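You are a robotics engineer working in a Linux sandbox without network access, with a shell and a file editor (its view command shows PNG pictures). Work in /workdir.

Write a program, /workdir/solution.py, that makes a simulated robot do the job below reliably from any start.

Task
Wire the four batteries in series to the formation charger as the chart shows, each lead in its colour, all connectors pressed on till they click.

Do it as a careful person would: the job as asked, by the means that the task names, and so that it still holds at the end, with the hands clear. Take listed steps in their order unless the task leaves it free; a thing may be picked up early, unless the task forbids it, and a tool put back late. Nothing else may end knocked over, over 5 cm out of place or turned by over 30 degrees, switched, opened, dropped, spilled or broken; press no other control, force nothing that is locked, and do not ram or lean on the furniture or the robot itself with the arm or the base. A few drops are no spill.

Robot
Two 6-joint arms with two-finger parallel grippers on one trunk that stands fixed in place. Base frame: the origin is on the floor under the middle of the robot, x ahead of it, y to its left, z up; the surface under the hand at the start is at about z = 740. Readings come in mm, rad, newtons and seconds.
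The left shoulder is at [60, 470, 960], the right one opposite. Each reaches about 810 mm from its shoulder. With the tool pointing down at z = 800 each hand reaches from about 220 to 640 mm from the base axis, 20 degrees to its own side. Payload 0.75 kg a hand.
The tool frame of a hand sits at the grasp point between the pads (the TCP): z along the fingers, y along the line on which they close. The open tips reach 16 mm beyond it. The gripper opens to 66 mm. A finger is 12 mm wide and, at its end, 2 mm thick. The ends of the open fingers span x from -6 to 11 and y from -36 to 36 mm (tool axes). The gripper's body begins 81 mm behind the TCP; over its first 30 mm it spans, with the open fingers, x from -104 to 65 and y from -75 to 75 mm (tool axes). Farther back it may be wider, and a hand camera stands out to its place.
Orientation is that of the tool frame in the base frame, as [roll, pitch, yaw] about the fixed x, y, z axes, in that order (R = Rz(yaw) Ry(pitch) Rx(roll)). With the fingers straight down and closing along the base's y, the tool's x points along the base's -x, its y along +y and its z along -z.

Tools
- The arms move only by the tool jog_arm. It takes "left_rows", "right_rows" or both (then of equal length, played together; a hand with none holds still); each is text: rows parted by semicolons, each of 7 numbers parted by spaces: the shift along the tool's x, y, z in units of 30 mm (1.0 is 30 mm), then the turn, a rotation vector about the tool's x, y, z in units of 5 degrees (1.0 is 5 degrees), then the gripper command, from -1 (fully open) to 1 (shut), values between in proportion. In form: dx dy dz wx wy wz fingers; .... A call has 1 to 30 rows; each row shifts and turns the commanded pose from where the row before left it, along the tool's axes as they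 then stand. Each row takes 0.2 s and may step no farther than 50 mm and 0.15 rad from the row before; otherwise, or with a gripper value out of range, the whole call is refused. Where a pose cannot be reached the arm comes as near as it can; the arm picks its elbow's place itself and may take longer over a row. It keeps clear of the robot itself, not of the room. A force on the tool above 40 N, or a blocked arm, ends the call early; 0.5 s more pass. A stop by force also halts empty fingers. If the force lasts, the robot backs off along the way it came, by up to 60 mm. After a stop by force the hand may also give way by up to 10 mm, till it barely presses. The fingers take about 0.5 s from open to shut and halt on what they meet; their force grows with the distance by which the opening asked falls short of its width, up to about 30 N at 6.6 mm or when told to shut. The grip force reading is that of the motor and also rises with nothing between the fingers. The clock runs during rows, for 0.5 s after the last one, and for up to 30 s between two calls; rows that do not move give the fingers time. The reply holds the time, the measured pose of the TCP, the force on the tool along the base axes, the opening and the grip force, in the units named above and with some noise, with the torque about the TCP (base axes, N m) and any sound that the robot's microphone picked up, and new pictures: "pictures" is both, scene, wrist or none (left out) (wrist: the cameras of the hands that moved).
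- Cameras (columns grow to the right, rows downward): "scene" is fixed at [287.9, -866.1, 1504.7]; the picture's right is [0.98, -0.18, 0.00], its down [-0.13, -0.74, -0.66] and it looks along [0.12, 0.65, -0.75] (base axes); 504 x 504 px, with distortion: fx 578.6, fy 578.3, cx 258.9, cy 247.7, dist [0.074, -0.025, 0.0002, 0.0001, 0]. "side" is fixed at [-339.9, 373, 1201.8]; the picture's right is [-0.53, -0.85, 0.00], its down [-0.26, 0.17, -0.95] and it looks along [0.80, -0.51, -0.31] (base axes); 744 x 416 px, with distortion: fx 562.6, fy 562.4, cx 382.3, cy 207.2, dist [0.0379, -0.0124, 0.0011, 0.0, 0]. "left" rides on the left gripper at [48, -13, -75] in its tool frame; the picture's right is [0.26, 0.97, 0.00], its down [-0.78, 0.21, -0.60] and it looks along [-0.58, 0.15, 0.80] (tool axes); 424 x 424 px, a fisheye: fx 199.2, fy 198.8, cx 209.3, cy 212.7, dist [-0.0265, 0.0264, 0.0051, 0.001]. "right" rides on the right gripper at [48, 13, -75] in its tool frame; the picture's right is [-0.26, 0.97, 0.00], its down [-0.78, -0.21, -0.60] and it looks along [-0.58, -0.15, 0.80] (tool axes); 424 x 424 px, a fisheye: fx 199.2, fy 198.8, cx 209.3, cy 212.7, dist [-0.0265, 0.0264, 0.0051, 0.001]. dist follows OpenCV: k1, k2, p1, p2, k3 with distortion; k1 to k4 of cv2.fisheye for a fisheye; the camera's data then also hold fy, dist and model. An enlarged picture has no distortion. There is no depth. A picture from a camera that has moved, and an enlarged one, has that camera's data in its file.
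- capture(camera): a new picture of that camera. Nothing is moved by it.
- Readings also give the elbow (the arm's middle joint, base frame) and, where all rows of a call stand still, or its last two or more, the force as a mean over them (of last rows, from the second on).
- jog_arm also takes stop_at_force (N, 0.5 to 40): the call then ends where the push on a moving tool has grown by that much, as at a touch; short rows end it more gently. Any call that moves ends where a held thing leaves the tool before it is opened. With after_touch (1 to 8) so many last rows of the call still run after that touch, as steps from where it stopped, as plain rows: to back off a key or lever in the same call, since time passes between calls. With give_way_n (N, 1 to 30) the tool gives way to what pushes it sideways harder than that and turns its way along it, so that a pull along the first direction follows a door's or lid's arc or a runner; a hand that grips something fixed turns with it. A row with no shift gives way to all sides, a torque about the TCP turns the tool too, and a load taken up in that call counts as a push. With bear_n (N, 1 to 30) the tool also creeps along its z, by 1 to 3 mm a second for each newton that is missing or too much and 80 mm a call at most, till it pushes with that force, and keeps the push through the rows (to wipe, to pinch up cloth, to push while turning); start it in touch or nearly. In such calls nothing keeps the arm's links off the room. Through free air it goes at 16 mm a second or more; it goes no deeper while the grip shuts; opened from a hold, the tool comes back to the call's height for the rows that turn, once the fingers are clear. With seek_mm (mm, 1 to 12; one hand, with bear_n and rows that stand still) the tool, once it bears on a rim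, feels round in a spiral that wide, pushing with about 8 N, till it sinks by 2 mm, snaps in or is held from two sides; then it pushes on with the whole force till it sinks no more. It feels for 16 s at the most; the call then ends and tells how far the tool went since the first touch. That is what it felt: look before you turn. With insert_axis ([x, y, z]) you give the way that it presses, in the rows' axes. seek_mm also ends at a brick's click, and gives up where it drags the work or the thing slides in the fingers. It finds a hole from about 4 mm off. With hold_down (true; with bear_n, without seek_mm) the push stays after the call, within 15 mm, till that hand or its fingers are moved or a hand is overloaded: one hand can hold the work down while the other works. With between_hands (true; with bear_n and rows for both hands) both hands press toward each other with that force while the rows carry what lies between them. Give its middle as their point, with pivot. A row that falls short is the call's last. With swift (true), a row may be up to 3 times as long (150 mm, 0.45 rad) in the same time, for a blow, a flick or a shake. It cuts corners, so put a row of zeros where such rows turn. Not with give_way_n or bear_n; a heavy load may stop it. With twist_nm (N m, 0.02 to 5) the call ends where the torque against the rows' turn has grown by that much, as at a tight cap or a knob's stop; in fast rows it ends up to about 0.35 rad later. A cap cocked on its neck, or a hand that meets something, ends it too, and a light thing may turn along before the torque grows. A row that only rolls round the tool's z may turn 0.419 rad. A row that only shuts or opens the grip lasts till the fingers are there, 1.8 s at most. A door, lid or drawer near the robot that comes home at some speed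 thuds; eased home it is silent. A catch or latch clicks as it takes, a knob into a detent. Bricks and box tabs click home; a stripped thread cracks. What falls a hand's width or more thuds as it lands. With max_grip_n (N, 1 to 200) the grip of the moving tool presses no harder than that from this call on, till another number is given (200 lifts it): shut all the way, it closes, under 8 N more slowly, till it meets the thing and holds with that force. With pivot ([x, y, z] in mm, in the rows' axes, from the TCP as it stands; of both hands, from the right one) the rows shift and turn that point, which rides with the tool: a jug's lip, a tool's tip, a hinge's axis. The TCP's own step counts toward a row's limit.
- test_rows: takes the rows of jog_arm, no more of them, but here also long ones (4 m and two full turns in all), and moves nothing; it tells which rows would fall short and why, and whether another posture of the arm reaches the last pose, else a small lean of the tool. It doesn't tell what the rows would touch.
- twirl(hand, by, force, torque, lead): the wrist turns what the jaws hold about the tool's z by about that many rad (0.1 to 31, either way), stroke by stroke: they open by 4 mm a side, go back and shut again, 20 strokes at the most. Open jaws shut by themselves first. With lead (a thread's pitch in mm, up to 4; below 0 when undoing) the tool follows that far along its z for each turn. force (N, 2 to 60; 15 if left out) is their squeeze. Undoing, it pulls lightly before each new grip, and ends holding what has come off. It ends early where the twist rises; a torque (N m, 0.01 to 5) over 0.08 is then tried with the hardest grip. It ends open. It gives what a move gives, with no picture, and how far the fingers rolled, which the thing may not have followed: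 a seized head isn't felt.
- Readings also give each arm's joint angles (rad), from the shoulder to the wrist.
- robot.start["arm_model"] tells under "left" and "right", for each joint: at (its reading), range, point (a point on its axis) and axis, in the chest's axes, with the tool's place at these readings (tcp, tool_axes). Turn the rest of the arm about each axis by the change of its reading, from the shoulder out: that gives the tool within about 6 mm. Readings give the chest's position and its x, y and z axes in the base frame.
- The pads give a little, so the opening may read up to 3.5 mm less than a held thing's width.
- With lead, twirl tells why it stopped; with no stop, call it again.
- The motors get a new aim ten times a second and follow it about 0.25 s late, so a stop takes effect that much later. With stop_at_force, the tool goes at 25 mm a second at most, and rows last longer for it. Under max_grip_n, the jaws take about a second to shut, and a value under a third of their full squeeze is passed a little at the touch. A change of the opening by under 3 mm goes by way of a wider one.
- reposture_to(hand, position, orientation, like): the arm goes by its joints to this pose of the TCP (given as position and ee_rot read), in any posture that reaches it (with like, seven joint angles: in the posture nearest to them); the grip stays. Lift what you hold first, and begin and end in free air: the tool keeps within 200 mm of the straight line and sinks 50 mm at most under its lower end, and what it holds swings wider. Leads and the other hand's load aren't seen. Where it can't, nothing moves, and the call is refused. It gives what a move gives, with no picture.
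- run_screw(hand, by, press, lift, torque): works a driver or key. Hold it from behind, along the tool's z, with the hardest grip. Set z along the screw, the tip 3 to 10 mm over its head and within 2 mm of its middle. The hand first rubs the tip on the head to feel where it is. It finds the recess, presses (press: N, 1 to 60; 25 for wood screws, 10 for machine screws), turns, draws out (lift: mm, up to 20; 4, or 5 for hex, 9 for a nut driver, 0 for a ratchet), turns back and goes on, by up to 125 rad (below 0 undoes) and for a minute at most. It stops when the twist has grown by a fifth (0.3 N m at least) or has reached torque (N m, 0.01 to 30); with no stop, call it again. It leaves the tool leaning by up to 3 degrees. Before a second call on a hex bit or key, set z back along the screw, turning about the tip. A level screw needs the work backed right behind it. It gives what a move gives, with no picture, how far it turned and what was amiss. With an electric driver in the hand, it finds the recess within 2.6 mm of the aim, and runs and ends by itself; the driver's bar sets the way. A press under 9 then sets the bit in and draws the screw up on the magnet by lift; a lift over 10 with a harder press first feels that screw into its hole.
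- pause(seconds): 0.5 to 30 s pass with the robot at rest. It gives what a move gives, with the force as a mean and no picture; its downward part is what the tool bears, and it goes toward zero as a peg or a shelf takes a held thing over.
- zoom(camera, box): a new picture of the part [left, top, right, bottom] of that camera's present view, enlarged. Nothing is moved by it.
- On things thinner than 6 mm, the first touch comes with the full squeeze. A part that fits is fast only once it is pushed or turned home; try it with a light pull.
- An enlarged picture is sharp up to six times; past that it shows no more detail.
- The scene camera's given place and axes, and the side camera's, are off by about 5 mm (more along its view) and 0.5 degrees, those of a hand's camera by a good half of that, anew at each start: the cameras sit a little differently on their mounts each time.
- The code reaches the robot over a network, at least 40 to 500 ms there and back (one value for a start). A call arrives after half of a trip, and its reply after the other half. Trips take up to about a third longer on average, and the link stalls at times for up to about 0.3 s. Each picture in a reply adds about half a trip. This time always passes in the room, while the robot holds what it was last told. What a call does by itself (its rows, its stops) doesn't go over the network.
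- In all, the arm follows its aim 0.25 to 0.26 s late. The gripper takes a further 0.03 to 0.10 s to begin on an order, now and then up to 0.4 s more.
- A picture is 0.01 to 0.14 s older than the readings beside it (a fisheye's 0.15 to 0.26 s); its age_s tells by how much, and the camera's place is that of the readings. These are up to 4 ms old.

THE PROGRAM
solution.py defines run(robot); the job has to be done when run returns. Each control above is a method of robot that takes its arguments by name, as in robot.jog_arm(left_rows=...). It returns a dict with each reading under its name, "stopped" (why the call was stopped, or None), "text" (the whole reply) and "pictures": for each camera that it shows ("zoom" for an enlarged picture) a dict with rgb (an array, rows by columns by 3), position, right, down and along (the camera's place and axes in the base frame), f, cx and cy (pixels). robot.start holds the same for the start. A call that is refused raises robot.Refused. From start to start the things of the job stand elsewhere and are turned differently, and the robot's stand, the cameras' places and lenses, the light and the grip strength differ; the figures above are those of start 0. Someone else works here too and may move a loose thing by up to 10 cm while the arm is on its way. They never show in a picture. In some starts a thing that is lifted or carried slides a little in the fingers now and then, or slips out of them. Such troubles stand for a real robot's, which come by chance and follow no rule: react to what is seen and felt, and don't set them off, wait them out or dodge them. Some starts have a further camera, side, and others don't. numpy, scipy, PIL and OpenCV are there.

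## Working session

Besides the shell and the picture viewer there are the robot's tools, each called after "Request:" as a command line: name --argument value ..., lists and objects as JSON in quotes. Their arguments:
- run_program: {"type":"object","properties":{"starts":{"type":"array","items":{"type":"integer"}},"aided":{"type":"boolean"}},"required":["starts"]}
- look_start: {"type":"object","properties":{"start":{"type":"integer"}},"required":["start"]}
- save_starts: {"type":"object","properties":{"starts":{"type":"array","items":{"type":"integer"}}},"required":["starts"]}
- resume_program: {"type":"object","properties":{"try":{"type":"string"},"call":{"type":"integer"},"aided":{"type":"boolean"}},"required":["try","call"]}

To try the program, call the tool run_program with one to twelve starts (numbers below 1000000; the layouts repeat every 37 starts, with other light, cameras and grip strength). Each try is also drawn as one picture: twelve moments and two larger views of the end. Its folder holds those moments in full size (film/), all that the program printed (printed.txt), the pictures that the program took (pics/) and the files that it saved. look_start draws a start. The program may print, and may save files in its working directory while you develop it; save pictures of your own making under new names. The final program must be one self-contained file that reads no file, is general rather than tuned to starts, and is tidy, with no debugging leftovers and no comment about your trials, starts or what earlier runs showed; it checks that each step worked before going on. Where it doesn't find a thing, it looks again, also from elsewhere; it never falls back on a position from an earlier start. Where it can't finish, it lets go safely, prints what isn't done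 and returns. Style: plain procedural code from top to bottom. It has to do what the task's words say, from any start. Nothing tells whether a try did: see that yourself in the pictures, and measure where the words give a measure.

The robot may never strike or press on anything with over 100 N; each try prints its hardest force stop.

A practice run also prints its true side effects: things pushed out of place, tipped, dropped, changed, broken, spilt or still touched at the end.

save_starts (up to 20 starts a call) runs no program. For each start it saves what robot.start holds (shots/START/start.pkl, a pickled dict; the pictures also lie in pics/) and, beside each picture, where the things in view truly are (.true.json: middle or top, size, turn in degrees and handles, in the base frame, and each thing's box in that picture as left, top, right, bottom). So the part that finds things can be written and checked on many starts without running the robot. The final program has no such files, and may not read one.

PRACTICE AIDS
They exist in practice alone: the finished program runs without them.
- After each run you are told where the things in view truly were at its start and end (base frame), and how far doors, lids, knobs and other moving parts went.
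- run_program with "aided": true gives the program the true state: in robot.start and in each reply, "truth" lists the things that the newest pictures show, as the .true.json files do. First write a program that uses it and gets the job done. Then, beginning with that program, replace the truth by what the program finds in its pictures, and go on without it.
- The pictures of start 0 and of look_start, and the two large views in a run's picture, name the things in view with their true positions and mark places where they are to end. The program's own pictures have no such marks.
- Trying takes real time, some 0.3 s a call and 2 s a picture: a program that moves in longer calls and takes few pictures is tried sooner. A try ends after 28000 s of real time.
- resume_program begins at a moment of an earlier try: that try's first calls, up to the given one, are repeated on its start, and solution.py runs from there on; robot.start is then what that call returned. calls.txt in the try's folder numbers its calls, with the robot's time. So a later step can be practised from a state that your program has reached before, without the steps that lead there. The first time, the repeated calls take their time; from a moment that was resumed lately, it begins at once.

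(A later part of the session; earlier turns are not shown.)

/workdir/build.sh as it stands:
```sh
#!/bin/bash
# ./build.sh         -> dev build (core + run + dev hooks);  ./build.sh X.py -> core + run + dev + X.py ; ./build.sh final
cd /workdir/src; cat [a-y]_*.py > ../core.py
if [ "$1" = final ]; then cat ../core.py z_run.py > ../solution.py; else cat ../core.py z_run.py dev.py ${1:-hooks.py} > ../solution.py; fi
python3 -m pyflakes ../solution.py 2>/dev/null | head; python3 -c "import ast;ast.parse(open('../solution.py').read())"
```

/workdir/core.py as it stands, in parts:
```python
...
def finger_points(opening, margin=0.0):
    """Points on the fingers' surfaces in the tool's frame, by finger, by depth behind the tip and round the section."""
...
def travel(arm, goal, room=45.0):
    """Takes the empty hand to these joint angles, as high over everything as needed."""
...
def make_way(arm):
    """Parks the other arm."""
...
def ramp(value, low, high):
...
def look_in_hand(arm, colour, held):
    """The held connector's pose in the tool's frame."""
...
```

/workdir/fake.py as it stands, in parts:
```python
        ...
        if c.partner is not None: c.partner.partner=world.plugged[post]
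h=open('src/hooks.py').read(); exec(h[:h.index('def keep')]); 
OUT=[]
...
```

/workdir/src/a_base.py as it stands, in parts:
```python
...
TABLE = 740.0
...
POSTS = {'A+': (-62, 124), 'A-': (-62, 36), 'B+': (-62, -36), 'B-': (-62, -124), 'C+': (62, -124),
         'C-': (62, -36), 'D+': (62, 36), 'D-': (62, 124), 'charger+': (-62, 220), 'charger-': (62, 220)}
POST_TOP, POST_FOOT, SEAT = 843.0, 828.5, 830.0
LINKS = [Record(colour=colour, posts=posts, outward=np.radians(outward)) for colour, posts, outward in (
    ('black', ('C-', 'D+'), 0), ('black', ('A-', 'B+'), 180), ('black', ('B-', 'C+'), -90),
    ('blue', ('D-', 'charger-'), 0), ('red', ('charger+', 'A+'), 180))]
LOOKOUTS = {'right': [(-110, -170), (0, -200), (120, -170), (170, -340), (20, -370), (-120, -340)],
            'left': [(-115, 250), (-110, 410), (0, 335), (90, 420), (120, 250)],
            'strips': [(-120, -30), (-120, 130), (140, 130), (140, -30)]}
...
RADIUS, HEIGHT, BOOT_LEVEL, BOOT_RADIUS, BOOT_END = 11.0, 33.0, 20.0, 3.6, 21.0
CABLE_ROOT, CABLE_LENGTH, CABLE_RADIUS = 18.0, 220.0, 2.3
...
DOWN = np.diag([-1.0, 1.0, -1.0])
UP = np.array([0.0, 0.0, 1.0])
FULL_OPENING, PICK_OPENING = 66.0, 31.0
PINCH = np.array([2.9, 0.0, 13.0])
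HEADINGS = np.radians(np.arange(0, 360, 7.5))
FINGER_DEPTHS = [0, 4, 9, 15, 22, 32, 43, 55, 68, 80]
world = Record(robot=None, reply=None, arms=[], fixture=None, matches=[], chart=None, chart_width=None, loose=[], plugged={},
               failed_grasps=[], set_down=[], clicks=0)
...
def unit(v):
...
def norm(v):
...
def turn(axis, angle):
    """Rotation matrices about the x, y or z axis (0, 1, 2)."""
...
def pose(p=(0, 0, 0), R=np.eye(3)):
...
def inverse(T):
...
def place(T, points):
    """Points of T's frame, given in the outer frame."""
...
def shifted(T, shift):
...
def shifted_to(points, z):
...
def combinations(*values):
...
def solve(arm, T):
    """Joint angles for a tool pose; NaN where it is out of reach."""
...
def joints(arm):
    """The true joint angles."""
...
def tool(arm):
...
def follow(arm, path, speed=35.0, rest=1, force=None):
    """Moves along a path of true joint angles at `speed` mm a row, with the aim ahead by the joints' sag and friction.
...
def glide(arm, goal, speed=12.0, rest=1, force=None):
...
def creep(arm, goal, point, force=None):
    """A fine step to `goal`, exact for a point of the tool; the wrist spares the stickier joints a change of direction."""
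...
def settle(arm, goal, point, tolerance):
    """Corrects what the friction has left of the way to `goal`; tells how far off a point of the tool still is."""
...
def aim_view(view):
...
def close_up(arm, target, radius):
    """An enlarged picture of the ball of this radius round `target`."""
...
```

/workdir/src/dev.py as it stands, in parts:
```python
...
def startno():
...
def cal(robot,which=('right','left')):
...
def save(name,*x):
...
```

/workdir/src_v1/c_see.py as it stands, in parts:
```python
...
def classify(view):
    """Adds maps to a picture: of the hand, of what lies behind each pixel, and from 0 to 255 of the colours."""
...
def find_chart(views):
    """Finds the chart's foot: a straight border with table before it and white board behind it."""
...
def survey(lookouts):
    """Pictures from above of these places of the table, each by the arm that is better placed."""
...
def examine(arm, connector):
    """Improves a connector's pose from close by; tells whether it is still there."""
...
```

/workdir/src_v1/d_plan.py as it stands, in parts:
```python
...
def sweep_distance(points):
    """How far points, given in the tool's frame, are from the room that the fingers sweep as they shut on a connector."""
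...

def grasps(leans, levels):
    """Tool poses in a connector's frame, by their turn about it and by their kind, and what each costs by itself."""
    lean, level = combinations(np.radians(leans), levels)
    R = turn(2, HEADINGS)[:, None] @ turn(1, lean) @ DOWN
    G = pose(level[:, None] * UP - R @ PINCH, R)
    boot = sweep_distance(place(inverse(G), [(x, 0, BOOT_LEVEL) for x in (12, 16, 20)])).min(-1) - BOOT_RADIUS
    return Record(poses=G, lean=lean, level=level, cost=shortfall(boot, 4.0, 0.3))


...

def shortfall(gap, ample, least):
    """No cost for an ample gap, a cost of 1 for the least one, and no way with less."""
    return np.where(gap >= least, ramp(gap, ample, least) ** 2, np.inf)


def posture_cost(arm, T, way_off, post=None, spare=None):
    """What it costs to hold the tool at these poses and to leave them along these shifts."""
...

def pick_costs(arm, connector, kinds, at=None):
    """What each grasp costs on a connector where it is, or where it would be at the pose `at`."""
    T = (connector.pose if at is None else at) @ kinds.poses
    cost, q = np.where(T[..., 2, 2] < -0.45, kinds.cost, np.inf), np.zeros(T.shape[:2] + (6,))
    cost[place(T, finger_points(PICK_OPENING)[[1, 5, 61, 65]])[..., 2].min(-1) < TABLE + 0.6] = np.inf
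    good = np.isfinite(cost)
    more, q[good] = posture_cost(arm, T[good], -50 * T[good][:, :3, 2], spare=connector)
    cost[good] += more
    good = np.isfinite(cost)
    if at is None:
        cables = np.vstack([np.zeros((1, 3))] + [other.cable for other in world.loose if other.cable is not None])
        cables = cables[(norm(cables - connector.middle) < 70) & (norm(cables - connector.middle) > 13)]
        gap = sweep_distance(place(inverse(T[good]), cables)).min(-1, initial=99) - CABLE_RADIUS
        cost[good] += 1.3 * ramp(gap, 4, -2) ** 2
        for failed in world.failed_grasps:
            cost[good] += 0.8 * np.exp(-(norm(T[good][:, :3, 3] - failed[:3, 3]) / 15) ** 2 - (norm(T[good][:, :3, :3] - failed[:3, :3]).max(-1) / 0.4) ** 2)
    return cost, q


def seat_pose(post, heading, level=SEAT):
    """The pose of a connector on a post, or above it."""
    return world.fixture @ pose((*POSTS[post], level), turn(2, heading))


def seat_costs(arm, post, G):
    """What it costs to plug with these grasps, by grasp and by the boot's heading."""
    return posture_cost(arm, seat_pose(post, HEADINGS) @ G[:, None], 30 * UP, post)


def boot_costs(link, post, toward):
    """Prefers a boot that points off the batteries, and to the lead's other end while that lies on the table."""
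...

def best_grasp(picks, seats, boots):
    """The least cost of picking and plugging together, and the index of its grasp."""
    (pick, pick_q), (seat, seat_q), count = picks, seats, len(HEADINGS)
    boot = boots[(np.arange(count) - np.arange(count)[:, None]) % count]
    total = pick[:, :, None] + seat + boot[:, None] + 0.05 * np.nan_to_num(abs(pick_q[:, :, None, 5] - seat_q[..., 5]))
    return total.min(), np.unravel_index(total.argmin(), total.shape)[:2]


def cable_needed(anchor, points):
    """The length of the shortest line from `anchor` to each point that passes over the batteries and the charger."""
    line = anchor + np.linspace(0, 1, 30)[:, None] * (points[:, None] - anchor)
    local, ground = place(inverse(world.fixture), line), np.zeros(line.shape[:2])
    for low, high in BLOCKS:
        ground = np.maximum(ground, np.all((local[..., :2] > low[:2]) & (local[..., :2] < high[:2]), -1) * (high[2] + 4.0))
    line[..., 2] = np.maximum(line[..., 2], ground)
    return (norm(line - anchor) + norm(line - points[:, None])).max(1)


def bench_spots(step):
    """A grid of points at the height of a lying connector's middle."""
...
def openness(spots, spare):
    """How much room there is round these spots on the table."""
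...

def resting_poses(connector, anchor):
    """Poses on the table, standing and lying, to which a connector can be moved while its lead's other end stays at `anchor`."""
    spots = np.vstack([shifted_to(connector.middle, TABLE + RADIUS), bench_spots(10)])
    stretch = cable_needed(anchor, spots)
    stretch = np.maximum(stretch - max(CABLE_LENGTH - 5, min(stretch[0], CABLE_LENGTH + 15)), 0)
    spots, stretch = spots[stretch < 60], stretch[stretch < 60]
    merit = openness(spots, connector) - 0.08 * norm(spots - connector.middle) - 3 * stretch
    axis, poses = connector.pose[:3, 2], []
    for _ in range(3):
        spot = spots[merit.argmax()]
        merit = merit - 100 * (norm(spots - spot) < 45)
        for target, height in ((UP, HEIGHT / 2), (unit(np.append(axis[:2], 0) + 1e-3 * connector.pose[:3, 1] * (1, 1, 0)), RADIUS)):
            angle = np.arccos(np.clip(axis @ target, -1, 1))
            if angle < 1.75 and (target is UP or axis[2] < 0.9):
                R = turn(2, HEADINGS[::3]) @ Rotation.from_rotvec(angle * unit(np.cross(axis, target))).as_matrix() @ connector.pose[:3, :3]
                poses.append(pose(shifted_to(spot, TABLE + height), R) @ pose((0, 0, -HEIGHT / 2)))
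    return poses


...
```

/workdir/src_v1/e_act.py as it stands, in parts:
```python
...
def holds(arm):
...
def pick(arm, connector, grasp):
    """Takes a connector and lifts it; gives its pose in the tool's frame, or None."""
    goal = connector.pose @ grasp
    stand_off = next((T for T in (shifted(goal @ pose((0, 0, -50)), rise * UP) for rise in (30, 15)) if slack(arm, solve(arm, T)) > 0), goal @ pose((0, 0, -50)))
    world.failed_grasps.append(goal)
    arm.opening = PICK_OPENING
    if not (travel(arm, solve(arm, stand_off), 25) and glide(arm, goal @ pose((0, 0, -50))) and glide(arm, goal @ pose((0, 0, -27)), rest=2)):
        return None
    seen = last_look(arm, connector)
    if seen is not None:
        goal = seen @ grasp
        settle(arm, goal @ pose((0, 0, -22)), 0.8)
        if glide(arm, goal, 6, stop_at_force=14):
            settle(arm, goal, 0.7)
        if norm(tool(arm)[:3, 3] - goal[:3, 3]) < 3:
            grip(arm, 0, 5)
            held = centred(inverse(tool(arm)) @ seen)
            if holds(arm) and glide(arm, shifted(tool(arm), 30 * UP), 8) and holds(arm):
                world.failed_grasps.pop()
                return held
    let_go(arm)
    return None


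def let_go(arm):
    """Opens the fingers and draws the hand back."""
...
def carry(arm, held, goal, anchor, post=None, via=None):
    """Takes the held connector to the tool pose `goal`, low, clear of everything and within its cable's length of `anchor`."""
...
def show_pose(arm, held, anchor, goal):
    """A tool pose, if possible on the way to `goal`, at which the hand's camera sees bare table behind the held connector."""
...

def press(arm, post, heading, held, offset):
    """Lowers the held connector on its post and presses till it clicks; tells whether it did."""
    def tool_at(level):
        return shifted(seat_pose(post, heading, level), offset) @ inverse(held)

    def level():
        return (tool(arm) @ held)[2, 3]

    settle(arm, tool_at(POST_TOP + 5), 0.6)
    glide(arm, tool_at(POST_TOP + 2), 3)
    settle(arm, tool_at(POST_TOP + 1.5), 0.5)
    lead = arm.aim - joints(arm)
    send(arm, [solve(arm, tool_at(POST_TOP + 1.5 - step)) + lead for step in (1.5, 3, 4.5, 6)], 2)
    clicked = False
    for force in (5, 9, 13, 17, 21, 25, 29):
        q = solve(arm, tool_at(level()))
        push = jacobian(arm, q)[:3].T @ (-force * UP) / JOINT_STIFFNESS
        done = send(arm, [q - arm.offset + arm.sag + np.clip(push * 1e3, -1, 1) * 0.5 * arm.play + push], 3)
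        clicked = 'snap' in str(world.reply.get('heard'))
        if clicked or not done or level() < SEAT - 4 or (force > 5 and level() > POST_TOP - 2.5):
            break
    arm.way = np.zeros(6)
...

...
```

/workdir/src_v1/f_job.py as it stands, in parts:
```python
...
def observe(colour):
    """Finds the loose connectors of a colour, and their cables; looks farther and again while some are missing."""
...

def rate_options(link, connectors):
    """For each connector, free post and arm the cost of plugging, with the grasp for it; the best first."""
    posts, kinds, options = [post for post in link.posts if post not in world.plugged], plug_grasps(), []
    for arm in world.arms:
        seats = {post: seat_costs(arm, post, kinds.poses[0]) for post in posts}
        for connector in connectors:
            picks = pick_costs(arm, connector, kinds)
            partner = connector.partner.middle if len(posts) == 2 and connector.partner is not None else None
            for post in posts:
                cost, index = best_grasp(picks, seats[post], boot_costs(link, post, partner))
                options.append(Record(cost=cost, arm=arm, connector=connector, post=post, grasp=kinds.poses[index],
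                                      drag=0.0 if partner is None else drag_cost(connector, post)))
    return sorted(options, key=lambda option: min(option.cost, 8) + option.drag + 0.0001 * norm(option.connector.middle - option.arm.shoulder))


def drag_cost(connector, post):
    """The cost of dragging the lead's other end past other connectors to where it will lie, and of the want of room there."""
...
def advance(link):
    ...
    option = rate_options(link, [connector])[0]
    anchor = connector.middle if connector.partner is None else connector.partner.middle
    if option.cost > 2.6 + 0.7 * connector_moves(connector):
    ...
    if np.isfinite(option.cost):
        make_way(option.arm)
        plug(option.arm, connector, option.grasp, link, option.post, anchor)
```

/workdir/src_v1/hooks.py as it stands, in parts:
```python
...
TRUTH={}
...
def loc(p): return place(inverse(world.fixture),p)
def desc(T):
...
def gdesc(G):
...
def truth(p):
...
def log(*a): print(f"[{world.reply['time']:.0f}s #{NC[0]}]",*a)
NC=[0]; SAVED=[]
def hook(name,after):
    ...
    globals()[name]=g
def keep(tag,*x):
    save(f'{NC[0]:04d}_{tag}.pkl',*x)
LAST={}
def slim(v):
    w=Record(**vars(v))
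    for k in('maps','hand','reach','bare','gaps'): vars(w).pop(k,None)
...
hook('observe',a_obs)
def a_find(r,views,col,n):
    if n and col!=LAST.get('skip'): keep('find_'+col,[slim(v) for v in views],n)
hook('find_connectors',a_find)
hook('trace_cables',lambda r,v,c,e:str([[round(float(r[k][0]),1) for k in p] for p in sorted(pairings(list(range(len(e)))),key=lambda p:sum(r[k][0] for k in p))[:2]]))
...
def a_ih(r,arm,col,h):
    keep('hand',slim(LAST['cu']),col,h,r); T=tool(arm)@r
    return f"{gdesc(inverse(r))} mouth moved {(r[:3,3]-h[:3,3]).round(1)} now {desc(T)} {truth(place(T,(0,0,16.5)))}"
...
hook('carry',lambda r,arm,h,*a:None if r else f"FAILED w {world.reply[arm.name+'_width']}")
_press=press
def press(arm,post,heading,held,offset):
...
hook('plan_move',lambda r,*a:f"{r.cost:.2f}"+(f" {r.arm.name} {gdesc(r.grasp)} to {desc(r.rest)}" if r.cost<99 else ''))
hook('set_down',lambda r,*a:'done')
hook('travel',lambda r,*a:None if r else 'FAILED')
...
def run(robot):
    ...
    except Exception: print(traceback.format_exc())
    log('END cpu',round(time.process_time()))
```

```bash
cd /workdir && python3 - <<'E'
s=open('src/d_plan.py').read()
a=s.index('def grasps(leans'); b=s.index('def shortfall')
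s=s[:a]+'''def boot_gap(G):
    """The gap between the fingers and the boot, for tool poses in a connector's frame."""
    return sweep_distance(place(inverse(G), [(x, 0, BOOT_LEVEL) for x in (12, 16, 20)])).min(-1) - BOOT_RADIUS


def grasp_pose(around, lean, level):
    """The tool's pose in a connector's frame: the fingers close across it at this level, and lean from its axis."""
    R = turn(2, around) @ turn(1, lean) @ DOWN
    return pose(np.asarray(level)[..., None] * UP - R @ PINCH, R)


def grasps():
    """All grasps, by their turn about the connector and by their kind, what each costs by itself and what righting it would cost."""
    leans = np.radians([12, 24, 35, 44, 51, 57, 63, 70, 80, 90, 100, 112, 125, 140, 160])
    lean, level = combinations(np.concatenate([[0], leans, -leans, [np.pi]]), [5.5, 8, 11, 14, TOP_PINCH])
    G = grasp_pose(HEADINGS[:, None], lean, level)
    cost = shortfall(boot_gap(G), 4.0, 0.3) * np.where(level == TOP_PINCH, 0.3, 1) + 0.2 * np.minimum((level - 11) / 5, 1.8) ** 2
    free = np.min([boot_gap(grasp_pose(HEADINGS[:, None], np.clip(lean, -most, most), level)) for most in (0.7, 1.0, 1.3)], axis=0) > 0.3
    righting = np.where(free & (abs(lean) < 2.0) & (level > 7), 1.8 + 1.5 * ramp(abs(lean), 1.2, 2.0) ** 2, np.inf)
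    return Record(poses=G, lean=lean, level=level, cost=cost, righting=righting, direct=abs(lean) < 1.25)


def grasp_of(held):
    """The lean and the level of the grasp on a connector with this pose in the tool's frame."""
    return np.arctan2(held[0, 2], -held[2, 2]), (PINCH - held[:3, 3]) @ held[:3, 2]


'''+s[b:]
a=s.index('def pick_costs'); b=s.index('def seat_pose')
s=s[:a]+'''def pick_costs(arm, connector, kinds):
    """What each grasp costs on a connector where it is, and the joint angles for it."""
    T = connector.pose @ kinds.poses
    cost, q = np.where(T[..., 2, 2] < -0.45, kinds.cost, np.inf), np.zeros(T.shape[:2] + (6,))
    cost[place(T, finger_points(PICK_OPENING)[[1, 5, 61, 65]])[..., 2].min(-1) < TABLE + 0.6] = np.inf
    good = np.isfinite(cost)
    more, q[good] = posture_cost(arm, T[good], -50 * T[good][:, :3, 2], spare=connector)
    cost[good] += more
    good = np.isfinite(cost)
    cables = np.vstack([np.zeros((1, 3))] + [other.cable for other in world.loose if other.cable is not None])
    cables = cables[(norm(cables - connector.middle) < 70) & (norm(cables - connector.middle) > 13)]
    gap = sweep_distance(place(inverse(T[good]), cables)).min(-1, initial=99) - CABLE_RADIUS
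    cost[good] += 1.3 * ramp(gap, 4, -2) ** 2
    for failed in world.failed_grasps:
        cost[good] += 0.8 * np.exp(-(norm(T[good][:, :3, 3] - failed[:3, 3]) / 15) ** 2 - (norm(T[good][:, :3, :3] - failed[:3, :3]).max(-1) / 0.4) ** 2)
    return cost, q


'''+s[b:]
s=s.replace('''    """What it costs to plug with these grasps, by grasp and by the boot's heading."""
    return posture_cost(arm, seat_pose(post, HEADINGS) @ G[:, None], 30 * UP, post)''','''    """What it costs to plug with these grasps, by grasp and by the boot's heading, and the joint angles for it."""
    cost, q = posture_cost(arm, seat_pose(post, HEADINGS) @ G[:, None], 30 * UP, post)
    return cost + 0.3 * (np.arccos(np.clip(-G[:, 2, 2, None], -1, 1)) / 0.8) ** 2, q''')
a=s.index('def best_grasp'); b=s.index('def cable_needed')
s=s[:a]+'''def best_grasp(kinds, picks, seats, boots, moving):
    """The least cost of picking a connector and then plugging it, righting it or moving it elsewhere, and the grasp for that."""
    (pick, pick_q), (seat, seat_q), count = picks, seats, len(HEADINGS)
    boot = boots[(np.arange(count) - np.arange(count)[:, None]) % count]
    roll = np.nan_to_num(abs(pick_q[:, kinds.direct, None, 5] - seat_q[..., 5]))
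    then = np.minimum(kinds.righting + seat.min(), moving + 2 * np.isinf(seat.min()))
    then[:, kinds.direct] = np.minimum(then[:, kinds.direct], (seat + boot[:, None] + 0.05 * roll).min(2))
    index = np.unravel_index((pick + then).argmin(), pick.shape)
    return (pick + then)[index], kinds.poses[index]


'''+s[b:]
a=s.index('def resting_poses')
s=s[:a]+'''def open_spots(here, anchor, count):
    """Spots on the table with room round them, near `here` and within the cable's length of `anchor`, each with a cost."""
    spots = bench_spots(10)
    spots = spots[norm(spots - anchor) < CABLE_LENGTH + 100]
    stretch = np.maximum(cable_needed(anchor, spots) - CABLE_LENGTH + 5, 0)
    cost = 0.025 * (96 - openness(spots, None)) + 0.002 * norm(spots - here) + 0.06 * stretch
    for earlier in world.set_down:
        cost = cost + 0.5 * ramp(norm(spots - earlier), 50, 20)
    chosen = []
    for _ in range(count):
        chosen.append((cost.min(), shifted_to(spots[cost.argmin()], TABLE)))
        cost = cost + 100 * (norm(spots - spots[cost.argmin()]) < 28)
    return chosen


def on_rim(held, spot, heading, tilt, askew):
    """The tool's pose, tilted so, at which the held connector stands `askew` on the rim of its mouth, near `spot`."""
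    lean, level = grasp_of(held)
    rim = RADIUS * np.sign(lean)
    R = turn(2, heading) @ turn(1, tilt) @ DOWN
    pinch = (turn(2, heading) @ (turn(1, -np.sign(lean) * askew) @ (rim, 0, level) - (rim, 0, 0))[..., None])[..., 0]
    return pose(spot + pinch - R @ place(held, (0, 0, level)), R)


def righting_plans(arm, held, anchor):
    """Where and how the held connector can be turned between the fingers, by standing it up over its rim; the best ways first."""
    lean, level = grasp_of(held)
    here, plans = place(tool(arm) @ held, (0, 0, HEIGHT / 2)), []
    heading, askew = combinations(HEADINGS[::2], np.radians([24, 32, 40, 48]))
    tilt = lean - np.sign(lean) * askew
    turned = pose(place(held, (0, 0, level)), turn(1, np.sign(lean) * askew)) @ pose(-place(held, (0, 0, level))) @ held
    own = 1.5 * ramp(abs(tilt), 0.6, 1.3) ** 2 + ramp(askew, 0.55, 0.9) ** 2 + np.where(boot_gap(inverse(turned)) > -1.5, 0, np.inf)
    flats = [(2.0 + 0.002 * norm(spot - here), spot) for spot in place(world.fixture, FLATS) if norm(spot - anchor) < CABLE_LENGTH]
    for cost, spot in open_spots(here, anchor, 8) + flats:
        start, q = posture_cost(arm, on_rim(held, spot, heading, tilt, askew), 25 * UP)
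        end = posture_cost(arm, on_rim(held, spot, heading, tilt, 0 * askew), 25 * UP)[0]
        total = cost + own + (start + end) / 2 + 0.15 * np.nan_to_num(abs(q[:, 5] - joints(arm)[5]))
        plans += [Record(cost=total[k], spot=spot, heading=heading[k], tilt=tilt[k], askew=askew[k]) for k in np.argsort(total)[:2]]
    return sorted((plan for plan in plans if np.isfinite(plan.cost)), key=lambda plan: plan.cost)


def resting_poses(arm, held, anchor):
    """Tool poses at which the held connector is just over the table, upright or lying if it can be; the best first."""
    here, poses = place(tool(arm) @ held, (0, 0, HEIGHT / 2)), []
    heading, tilt = combinations(HEADINGS[::2], np.radians(np.arange(-50, 51, 10)))
    R = turn(2, heading) @ turn(1, tilt) @ DOWN
    rise = (R @ held[:3, 2])[:, 2]
    height = HEIGHT / 2 * abs(rise) + RADIUS * np.sqrt(1 - np.minimum(rise ** 2, 1)) + 2
    own = np.interp(rise, [-1, -0.75, -0.1, 0.1, 0.9, 0.99], [4, 1.2, 0.4, 0.4, 1, 0]) + 0.3 * tilt ** 2
    for cost, spot in open_spots(here, anchor, 5):
        T = pose(spot + height[:, None] * UP - R @ place(held, (0, 0, HEIGHT / 2)), R)
        total, q = posture_cost(arm, T, -50 * R[:, :, 2])
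        total = total + cost + own + 0.15 * np.nan_to_num(abs(q[:, 5] - joints(arm)[5]))
        poses += [(total[k], T[k]) for k in np.argsort(total)[:2] if np.isfinite(total[k])]
    return [T for _, T in sorted(poses, key=lambda item: item[0])]
'''
open('src/d_plan.py','w').write(s)
s=open('src/a_base.py').read()
s=s.replace("PINCH = np.array([2.9, 0.0, 13.0])\n","PINCH, TOP_PINCH = np.array([2.9, 0.0, 12.7]), 30.2\n")
s=s.replace("BENCH = ","FLATS = [(x, y, 826.0) for x in (-58, 58) for y in (-80, 80)] + [(x, y, 827.0) for x, y in ((0, 220), (-50, 280), (50, 280))]\nBENCH = ")
open('src/a_base.py','w').write(s)

s=open('src/e_act.py').read()
s=s.replace('''        settle(arm, goal @ pose((0, 0, -22)), 0.8)
        if glide(arm, goal, 6, stop_at_force=14):
            settle(arm, goal, 0.7)
        if norm(tool(arm)[:3, 3] - goal[:3, 3]) < 3:
''','''        settle(arm, goal @ pose((0, 0, -22)), PINCH, 1.0)
        glide(arm, goal @ pose((0, 0, -3)), 6)
        if norm(tool(arm)[:3, 3] - goal[:3, 3]) < 8 and settle(arm, goal, PINCH, 0.6) < 2:
''')
a=s.index('def press(arm')
s=s[:a]+'''def right_up(arm, held, anchor):
    """Turns the held connector between the fingers by standing it up over its rim; gives its new pose in the tool's frame, or None."""
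    lean, level = grasp_of(held)
    pinch = place(held, (0, 0, level))
    for plan in righting_plans(arm, held, anchor)[:4]:
        def stage(askew, lift=0.0):
            return on_rim(held, plan.spot + lift * UP, plan.heading, plan.tilt, askew)

        if carry(arm, held, stage(plan.askew, 20), anchor):
            glide(arm, stage(plan.askew, 8), 6)
            settle(arm, stage(plan.askew, 4), pinch, 1.0)
            glide(arm, stage(plan.askew), 3, force=RIGHTING_FORCE)
            follow(arm, solve(arm, stage(np.linspace(plan.askew, -0.12, 10)[1:])), 2.5, force=RIGHTING_FORCE)
            glide(arm, shifted(tool(arm), 25 * UP), 8)
            return pose(pinch, turn(1, np.sign(lean) * plan.askew)) @ pose(-pinch) @ held if holds(arm) else None
        if not holds(arm):
            break
    return None


def lower_on_post(arm, post, heading, held):
    """Lowers the held connector till the post is in its mouth, feeling for it a little to either side; gives the tool's pose on the seat."""
    mouth, closing = held[:3, 3], tool(arm)[:3, 1]
    across = unit(np.cross(closing, UP))
    for ahead, aside in ((0, 0), (2.7, 0), (-2.7, 0), (5.4, 0), (-5.4, 0), (0, 2.5), (0, -2.5)):
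        seated = shifted(seat_pose(post, heading), ahead * across + aside * closing) @ inverse(held)
        over = shifted(seated, (POST_TOP - SEAT) * UP)
        creep(arm, shifted(over, 7 * UP), mouth)
        settle(arm, shifted(over, 3.5 * UP), mouth, 0.6)
        for force in (0, 3):
            creep(arm, shifted(over, -5 * UP), mouth, force)
            if place(tool(arm), mouth)[2] < POST_TOP - 4:
                return seated
        glide(arm, shifted(tool(arm), 9 * UP), 4)
        if not holds(arm):
            break
    return None


def bear_down(arm, seated, forces):
    """Presses harder and harder till a click is heard or the tool sinks under its pose `seated`; tells whether it clicked."""
    clicks = world.clicks
    for force in forces:
        depth = tool(arm)[2, 3] - seated[2, 3]
        if world.clicks > clicks or depth < -5:
            break
        if not follow(arm, [solve(arm, shifted(seated, (depth - 0.5) * UP))], rest=2, force=force):
            break
    follow(arm, [joints(arm)], force=0)
    return world.clicks > clicks


def press_top(arm, post):
    """Presses a connector that sits loose on its post home with the shut fingertips; tells whether it clicked."""
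    G = grasp_pose(0, np.radians([0, 12, -12, 24, -24]), HEIGHT + 3.5)
    cost, q = seat_costs(arm, post, G)
    kind, heading = np.unravel_index((cost + 0.1 * np.nan_to_num(abs(q - joints(arm)).max(-1))).argmin(), cost.shape)
    seated, clicked = seat_pose(post, HEADINGS[heading]) @ G[kind], False
    arm.opening = 0
    if np.isfinite(cost.min()) and travel(arm, solve(arm, shifted(seated, 35 * UP)), 20):
        glide(arm, shifted(seated, 20 * UP), 8)
        settle(arm, shifted(seated, 14 * UP), PINCH, 1.0)
        glide(arm, shifted(seated, 2 * UP), 3, force=2)
        clicked = bear_down(arm, seated, (7, 12, 17, 22, 27, 31))
        glide(arm, shifted(tool(arm), 45 * UP), 12)
    return clicked


def set_down(arm, held, anchor):
    """Puts the held connector on the table where there is room, and lets go."""
    for goal in resting_poses(arm, held, anchor)[:5] if holds(arm) else ():
        if carry(arm, held, shifted(goal, 18 * UP), anchor):
            glide(arm, shifted(goal, 4 * UP), 6)
            creep(arm, goal, PINCH)
            world.set_down.append(place(goal @ held, (0, 0, HEIGHT / 2)))
            break
    let_go(arm)


def plug(arm, held, link, post, anchor):
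    """Plugs the held connector on `post`, righting it first if need be; its lead's other end is at `anchor`."""
    second = any(name in world.plugged for name in link.posts)
    top = place(seat_pose(post, 0), (0, 0, 35))
    for _ in range(5):
        carry(arm, held, show_pose(arm, held, anchor, top), anchor)
        if not holds(arm):
            break
        held = look_in_hand(arm, link.colour, held)
        cost, q = (value[0] for value in seat_costs(arm, post, inverse(held)[None]))
        cost = cost + boot_costs(link, post, None if second else anchor) + 0.05 * np.nan_to_num(abs(q[:, 5] - joints(arm)[5]))
        if cost.min() > 2.4 and 0.7 < abs(grasp_of(held)[0]) < 2.1:
            righted = right_up(arm, held, anchor)
            if righted is not None:
                held = righted
                continue
        heading = HEADINGS[cost.argmin()]
        via = top + 75 * world.fixture[:3, :3] @ turn(2, link.outward)[:, 0] if second else None
        hover = seat_pose(post, heading, POST_TOP + 16) @ inverse(held)
        if np.isinf(cost.min()) or not carry(arm, held, hover, anchor if second else None, post, via):
            break
        seated = lower_on_post(arm, post, heading, held)
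        if seated is not None:
            clicked = bear_down(arm, seated, (6, 10, 14, 18))
            world.plugged[post] = Record(colour=link.colour, pose=seat_pose(post, heading), middle=place(seat_pose(post, 0), (0, 0, HEIGHT / 2)))
            let_go(arm)
            if not (clicked or press_top(arm, post) or press_top(arm, post)):
                del world.plugged[post]
            return
    set_down(arm, held, anchor)
'''
open('src/e_act.py','w').write(s)
s=open('src/a_base.py').read()
s=s.replace("HEADINGS = ","RIGHTING_FORCE = 7.0\nHEADINGS = ")
open('src/a_base.py','w').write(s)

s=open('src/f_job.py').read()
a=s.index('def rate_options'); b=s.index('def drag_cost')
s=s[:a]+'''def rate_options(link, connectors):
    """For each connector, free post and arm the cost of plugging, with the grasp for it; the best first."""
    posts, kinds, options = [post for post in link.posts if post not in world.plugged], grasps(), []
    for arm in world.arms:
        picks = [(connector, pick_costs(arm, connector, kinds)) for connector in connectors if norm(connector.middle - arm.shoulder) < 780]
        for post in posts if picks else ():
            seats = seat_costs(arm, post, kinds.poses[0, kinds.direct])
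            for connector, pick in picks:
                partner = connector.partner.middle if len(posts) == 2 and connector.partner is not None else None
                cost, grasp = best_grasp(kinds, pick, seats, boot_costs(link, post, partner), 5.0)
                options.append(Record(cost=cost, arm=arm, connector=connector, post=post, grasp=grasp,
                                      drag=0.0 if partner is None else drag_cost(connector, post)))
    return sorted(options, key=lambda option: min(option.cost, 12) + option.drag + 0.0001 * norm(option.connector.middle - option.arm.shoulder))


'''+s[b:]
a=s.index('    anchor = connector.middle if')
s=s[:a]+'''    make_way(option.arm)
    held = pick(option.arm, connector, option.grasp) if np.isfinite(option.cost) else None
    if held is not None:
        world.loose = [other for other in world.loose if other is not connector]
        plug(option.arm, held, link, option.post, connector.middle if connector.partner is None else connector.partner.middle)
'''
open('src/f_job.py','w').write(s)
E
./build.sh; python3 - <<'E'
exec(open('/workdir/core.py').read())
k=grasps(); print(k.poses.shape, grasp_of(inverse(grasp_pose(.3,.5,11.))), np.isfinite(k.cost[:,k.level==TOP_PINCH]).mean(), boot_gap(k.poses[:,k.level==TOP_PINCH]).min(0).round(1))
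H=inverse(grasp_pose(.3,1.5,30.)); T=on_rim(H,np.array([0,0,0.]),.4,.8,.7); C=T@H
print(C.round(2), place(C,turn(2,HEADINGS)@(11,0,0))[:,2].min())
pinch=place(H,(0,0,30)); H2=pose(pinch,turn(1,.7))@pose(-pinch)@H; print(grasp_of(H2),(on_rim(H,np.array([0,0,0.]),.4,.8,0.)@H2).round(2))
E
```

```text
(48, 160, 4, 4) (np.float64(0.5), np.float64(11.0)) 0.8046875 [ 3.3  2.7  2.1  1.6  1.2  1.   0.9  0.8  0.7 -1.5 -4.1 -6.1 -8.  -8.5
 -8.6 -7.6  2.5  1.8  1.3  0.9  0.8  0.7  0.6  0.7  0.8 -2.  -4.5 -6.9
 -8.5 -8.6 -8.4 -7.5]
[[ 0.79 -0.16 -0.59 -2.38]
 [ 0.01  0.97 -0.25 -1.01]
 [ 0.62  0.19  0.76  7.09]
 [ 0.    0.    0.    1.  ]] 0.005169912178270231
(np.float64(0.8), np.float64(29.999999999999996)) [[ 1.  -0.1 -0.   0. ]
 [ 0.1  1.   0.   0. ]
 [ 0.   0.   1.   0. ]
 [ 0.   0.   0.   1. ]]
```

```bash
cd /workdir && python3 - <<'E'
s=open('src/hooks.py').read()
a=s.index("_press=press"); b=s.index("hook('set_down'")
s=s[:a]+'''TR=[]
def traced(name):
    f=globals()[name]
    def g(arm,*a):
        global send
        s0=send; L=[]; post=a[0] if isinstance(a[0],str) else LAST.get('post'); LAST['post']=post; held=LAST['held']
        def send(arm,aims,rest=1):
            r=s0(arm,aims,rest); e=loc((tool(arm)@held)[:3,3] if name!='press_top' else place(tool(arm),(2.9,0,16)))-(*POSTS[post],0); f=world.reply.get(arm.name+'_mean force')
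            L.append(f"({e[0]:.1f},{e[1]:.1f},{e[2]:.1f}"+(f"|{f[2]:.0f}" if f is not None else '')+f"{'*' if world.reply.get('heard') else ''})"); return r
        pre=''
        if name=='lower_on_post':
            T=tool(arm)@held; m=place(T,(0,0,16.5))
            if TRUTH.get('t'): close_up(arm,m,32)
            pre=f"q {joints(arm).round(2)} {desc(T)} {truth(m)}\\n      "
        try: r=f(arm,*a)
        finally: send=s0
        log(name,post,'OK' if r is not None and r is not False else 'FAILED',pre+''.join(L)); return r
    globals()[name]=g
for n in('lower_on_post','bear_down','press_top'): traced(n)
hook('righting_plans',lambda r,*a:f"{r[0].cost:.2f} at {loc(r[0].spot).round()} heading {np.degrees(r[0].heading):.0f} tilt {np.degrees(r[0].tilt):.0f} askew {np.degrees(r[0].askew):.0f}" if r else 'NONE')
hook('right_up',lambda r,*a:'FAILED' if r is None else gdesc(inverse(r)))
hook('resume',lambda r,arm:LAST.get('text') if world.matches else None)
FOL=[]
_send=send
def send(arm,aims,rest=1):
    r=_send(arm,aims,rest)
    if len(aims)>4: FOL.append((arm.name,joints(arm),arm.aim-arm.read,arm.way,r))
    if len(aims): LAST['text']=f"lead {((arm.aim-arm.read)*1e3).round()} max {np.max(aims,0).round(2)} min {np.min(aims,0).round(2)} "+world.reply['text'].split('\\n')[0][:300]
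    return r
'''+s[b:]
s=s.replace("    keep('hand',slim","    LAST['held']=r; keep('hand',slim")
s=s.replace("def keep(tag,*x):\n    save(f'{NC[0]:04d}_{tag}.pkl',*x)","def keep(tag,*x):\n    m=world.matches; world.matches=[]; o=[a.optics for a in world.arms]\n    for a in world.arms: a.optics=a.optics and Record(**{**vars(slim(a.optics)),'rgb':np.zeros((424,424,0))})\n    save(f'{NC[0]:04d}_{tag}.pkl',*x,TRUTH.get('t')); world.matches=m\n    for a,v in zip(world.arms,o): a.optics=v")
s=s.replace("    log('END cpu'","    pickle.dump(FOL,open('fol.pkl','wb')); log('END cpu'")
s=s.replace("def a_find(r,views,col,n):\n    if n and col!=LAST.get('skip'): keep('find_'+col,[slim(v) for v in views],n)\nhook('find_connectors',a_find)","def a_find(r,views,col): keep('find_'+col,[slim(v) for v in views])\nhook('pair_up',a_find)")
open('src/hooks.py','w').write(s)
open('src/exp.py','w').write(s+'''
def _run(robot):
    global RIGHTING_FORCE
    V=cal(robot); n=startno()
    for v in V: aim_view(v); classify(v)
    find_chart(V+survey(LOOKOUTS['strips']))
    for k,(link,arm) in enumerate(((LINKS[2],world.arms[1]),(LINKS[4],world.arms[0]))):
        C=observe(link.colour); kinds=grasps(); keepk=(kinds.level==TOP_PINCH)&(abs(abs(kinds.lean)-.77)<.2); kinds.cost=np.where(keepk,kinds.cost,np.inf)
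        C=sorted([c for c in C if c.pose[2,2]>.9],key=lambda c:pick_costs(arm,c,kinds)[0].min()+.002*norm(c.middle-world.fixture[:3,3])+.002*norm(c.partner.middle-world.fixture[:3,3]))
        if not C or not examine(arm,C[0]): continue
        c=C[0]; cost=pick_costs(arm,c,kinds)[0]; held=pick(arm,c,kinds.poses[np.unravel_index(cost.argmin(),cost.shape)])
        if held is None: continue
        world.loose=[o for o in world.loose if o is not c]; anchor=c.partner.middle
        RIGHTING_FORCE=(4,8)[n%2]
        for trial in range(2):
            carry(arm,held,show_pose(arm,held,anchor,c.middle),anchor); held=look_in_hand(arm,link.colour,held)
            lean,level=grasp_of(held); askew=np.radians((34,44,54)[(n//2+trial)%3]); here=place(tool(arm)@held,(0,0,16.5)); P=[]
            tilt=lean-np.sign(lean)*askew
            for cost,spot in ([(.002*norm(s-anchor),s) for s in place(world.fixture,FLATS)] if trial else open_spots(here,anchor,6)):
                t,q=posture_cost(arm,on_rim(held,spot,HEADINGS,tilt+0*HEADINGS,askew+0*HEADINGS),25*UP); t=t+cost+.3*np.nan_to_num(abs(q[:,5]-joints(arm)[5]))
                P.append(Record(cost=t.min(),spot=spot,heading=HEADINGS[t.argmin()],tilt=tilt,askew=askew))
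            P.sort(key=lambda p:p.cost); globals()['righting_plans']=lambda *a:P[:1]
            log('PIVOT',link.colour,'top' if trial else 'table','force',RIGHTING_FORCE,'askew',np.degrees(askew).round(),f'cost {P[0].cost:.1f}',loc(P[0].spot).round())
            if np.isinf(P[0].cost): continue
            new=right_up(arm,held,anchor)
            if new is None: break
            held=new; T=tool(arm)@held; close_up(arm,place(T,(0,0,16.5)),32); log('AFTER',desc(T),truth(place(T,(0,0,16.5))))
        post=min(link.posts,key=lambda p:seat_costs(arm,p,inverse(held)[None])[0].min())
        plug(arm,held,link,post,anchor)
''')
E
./build.sh exp.py
```

```text
(no output)
```

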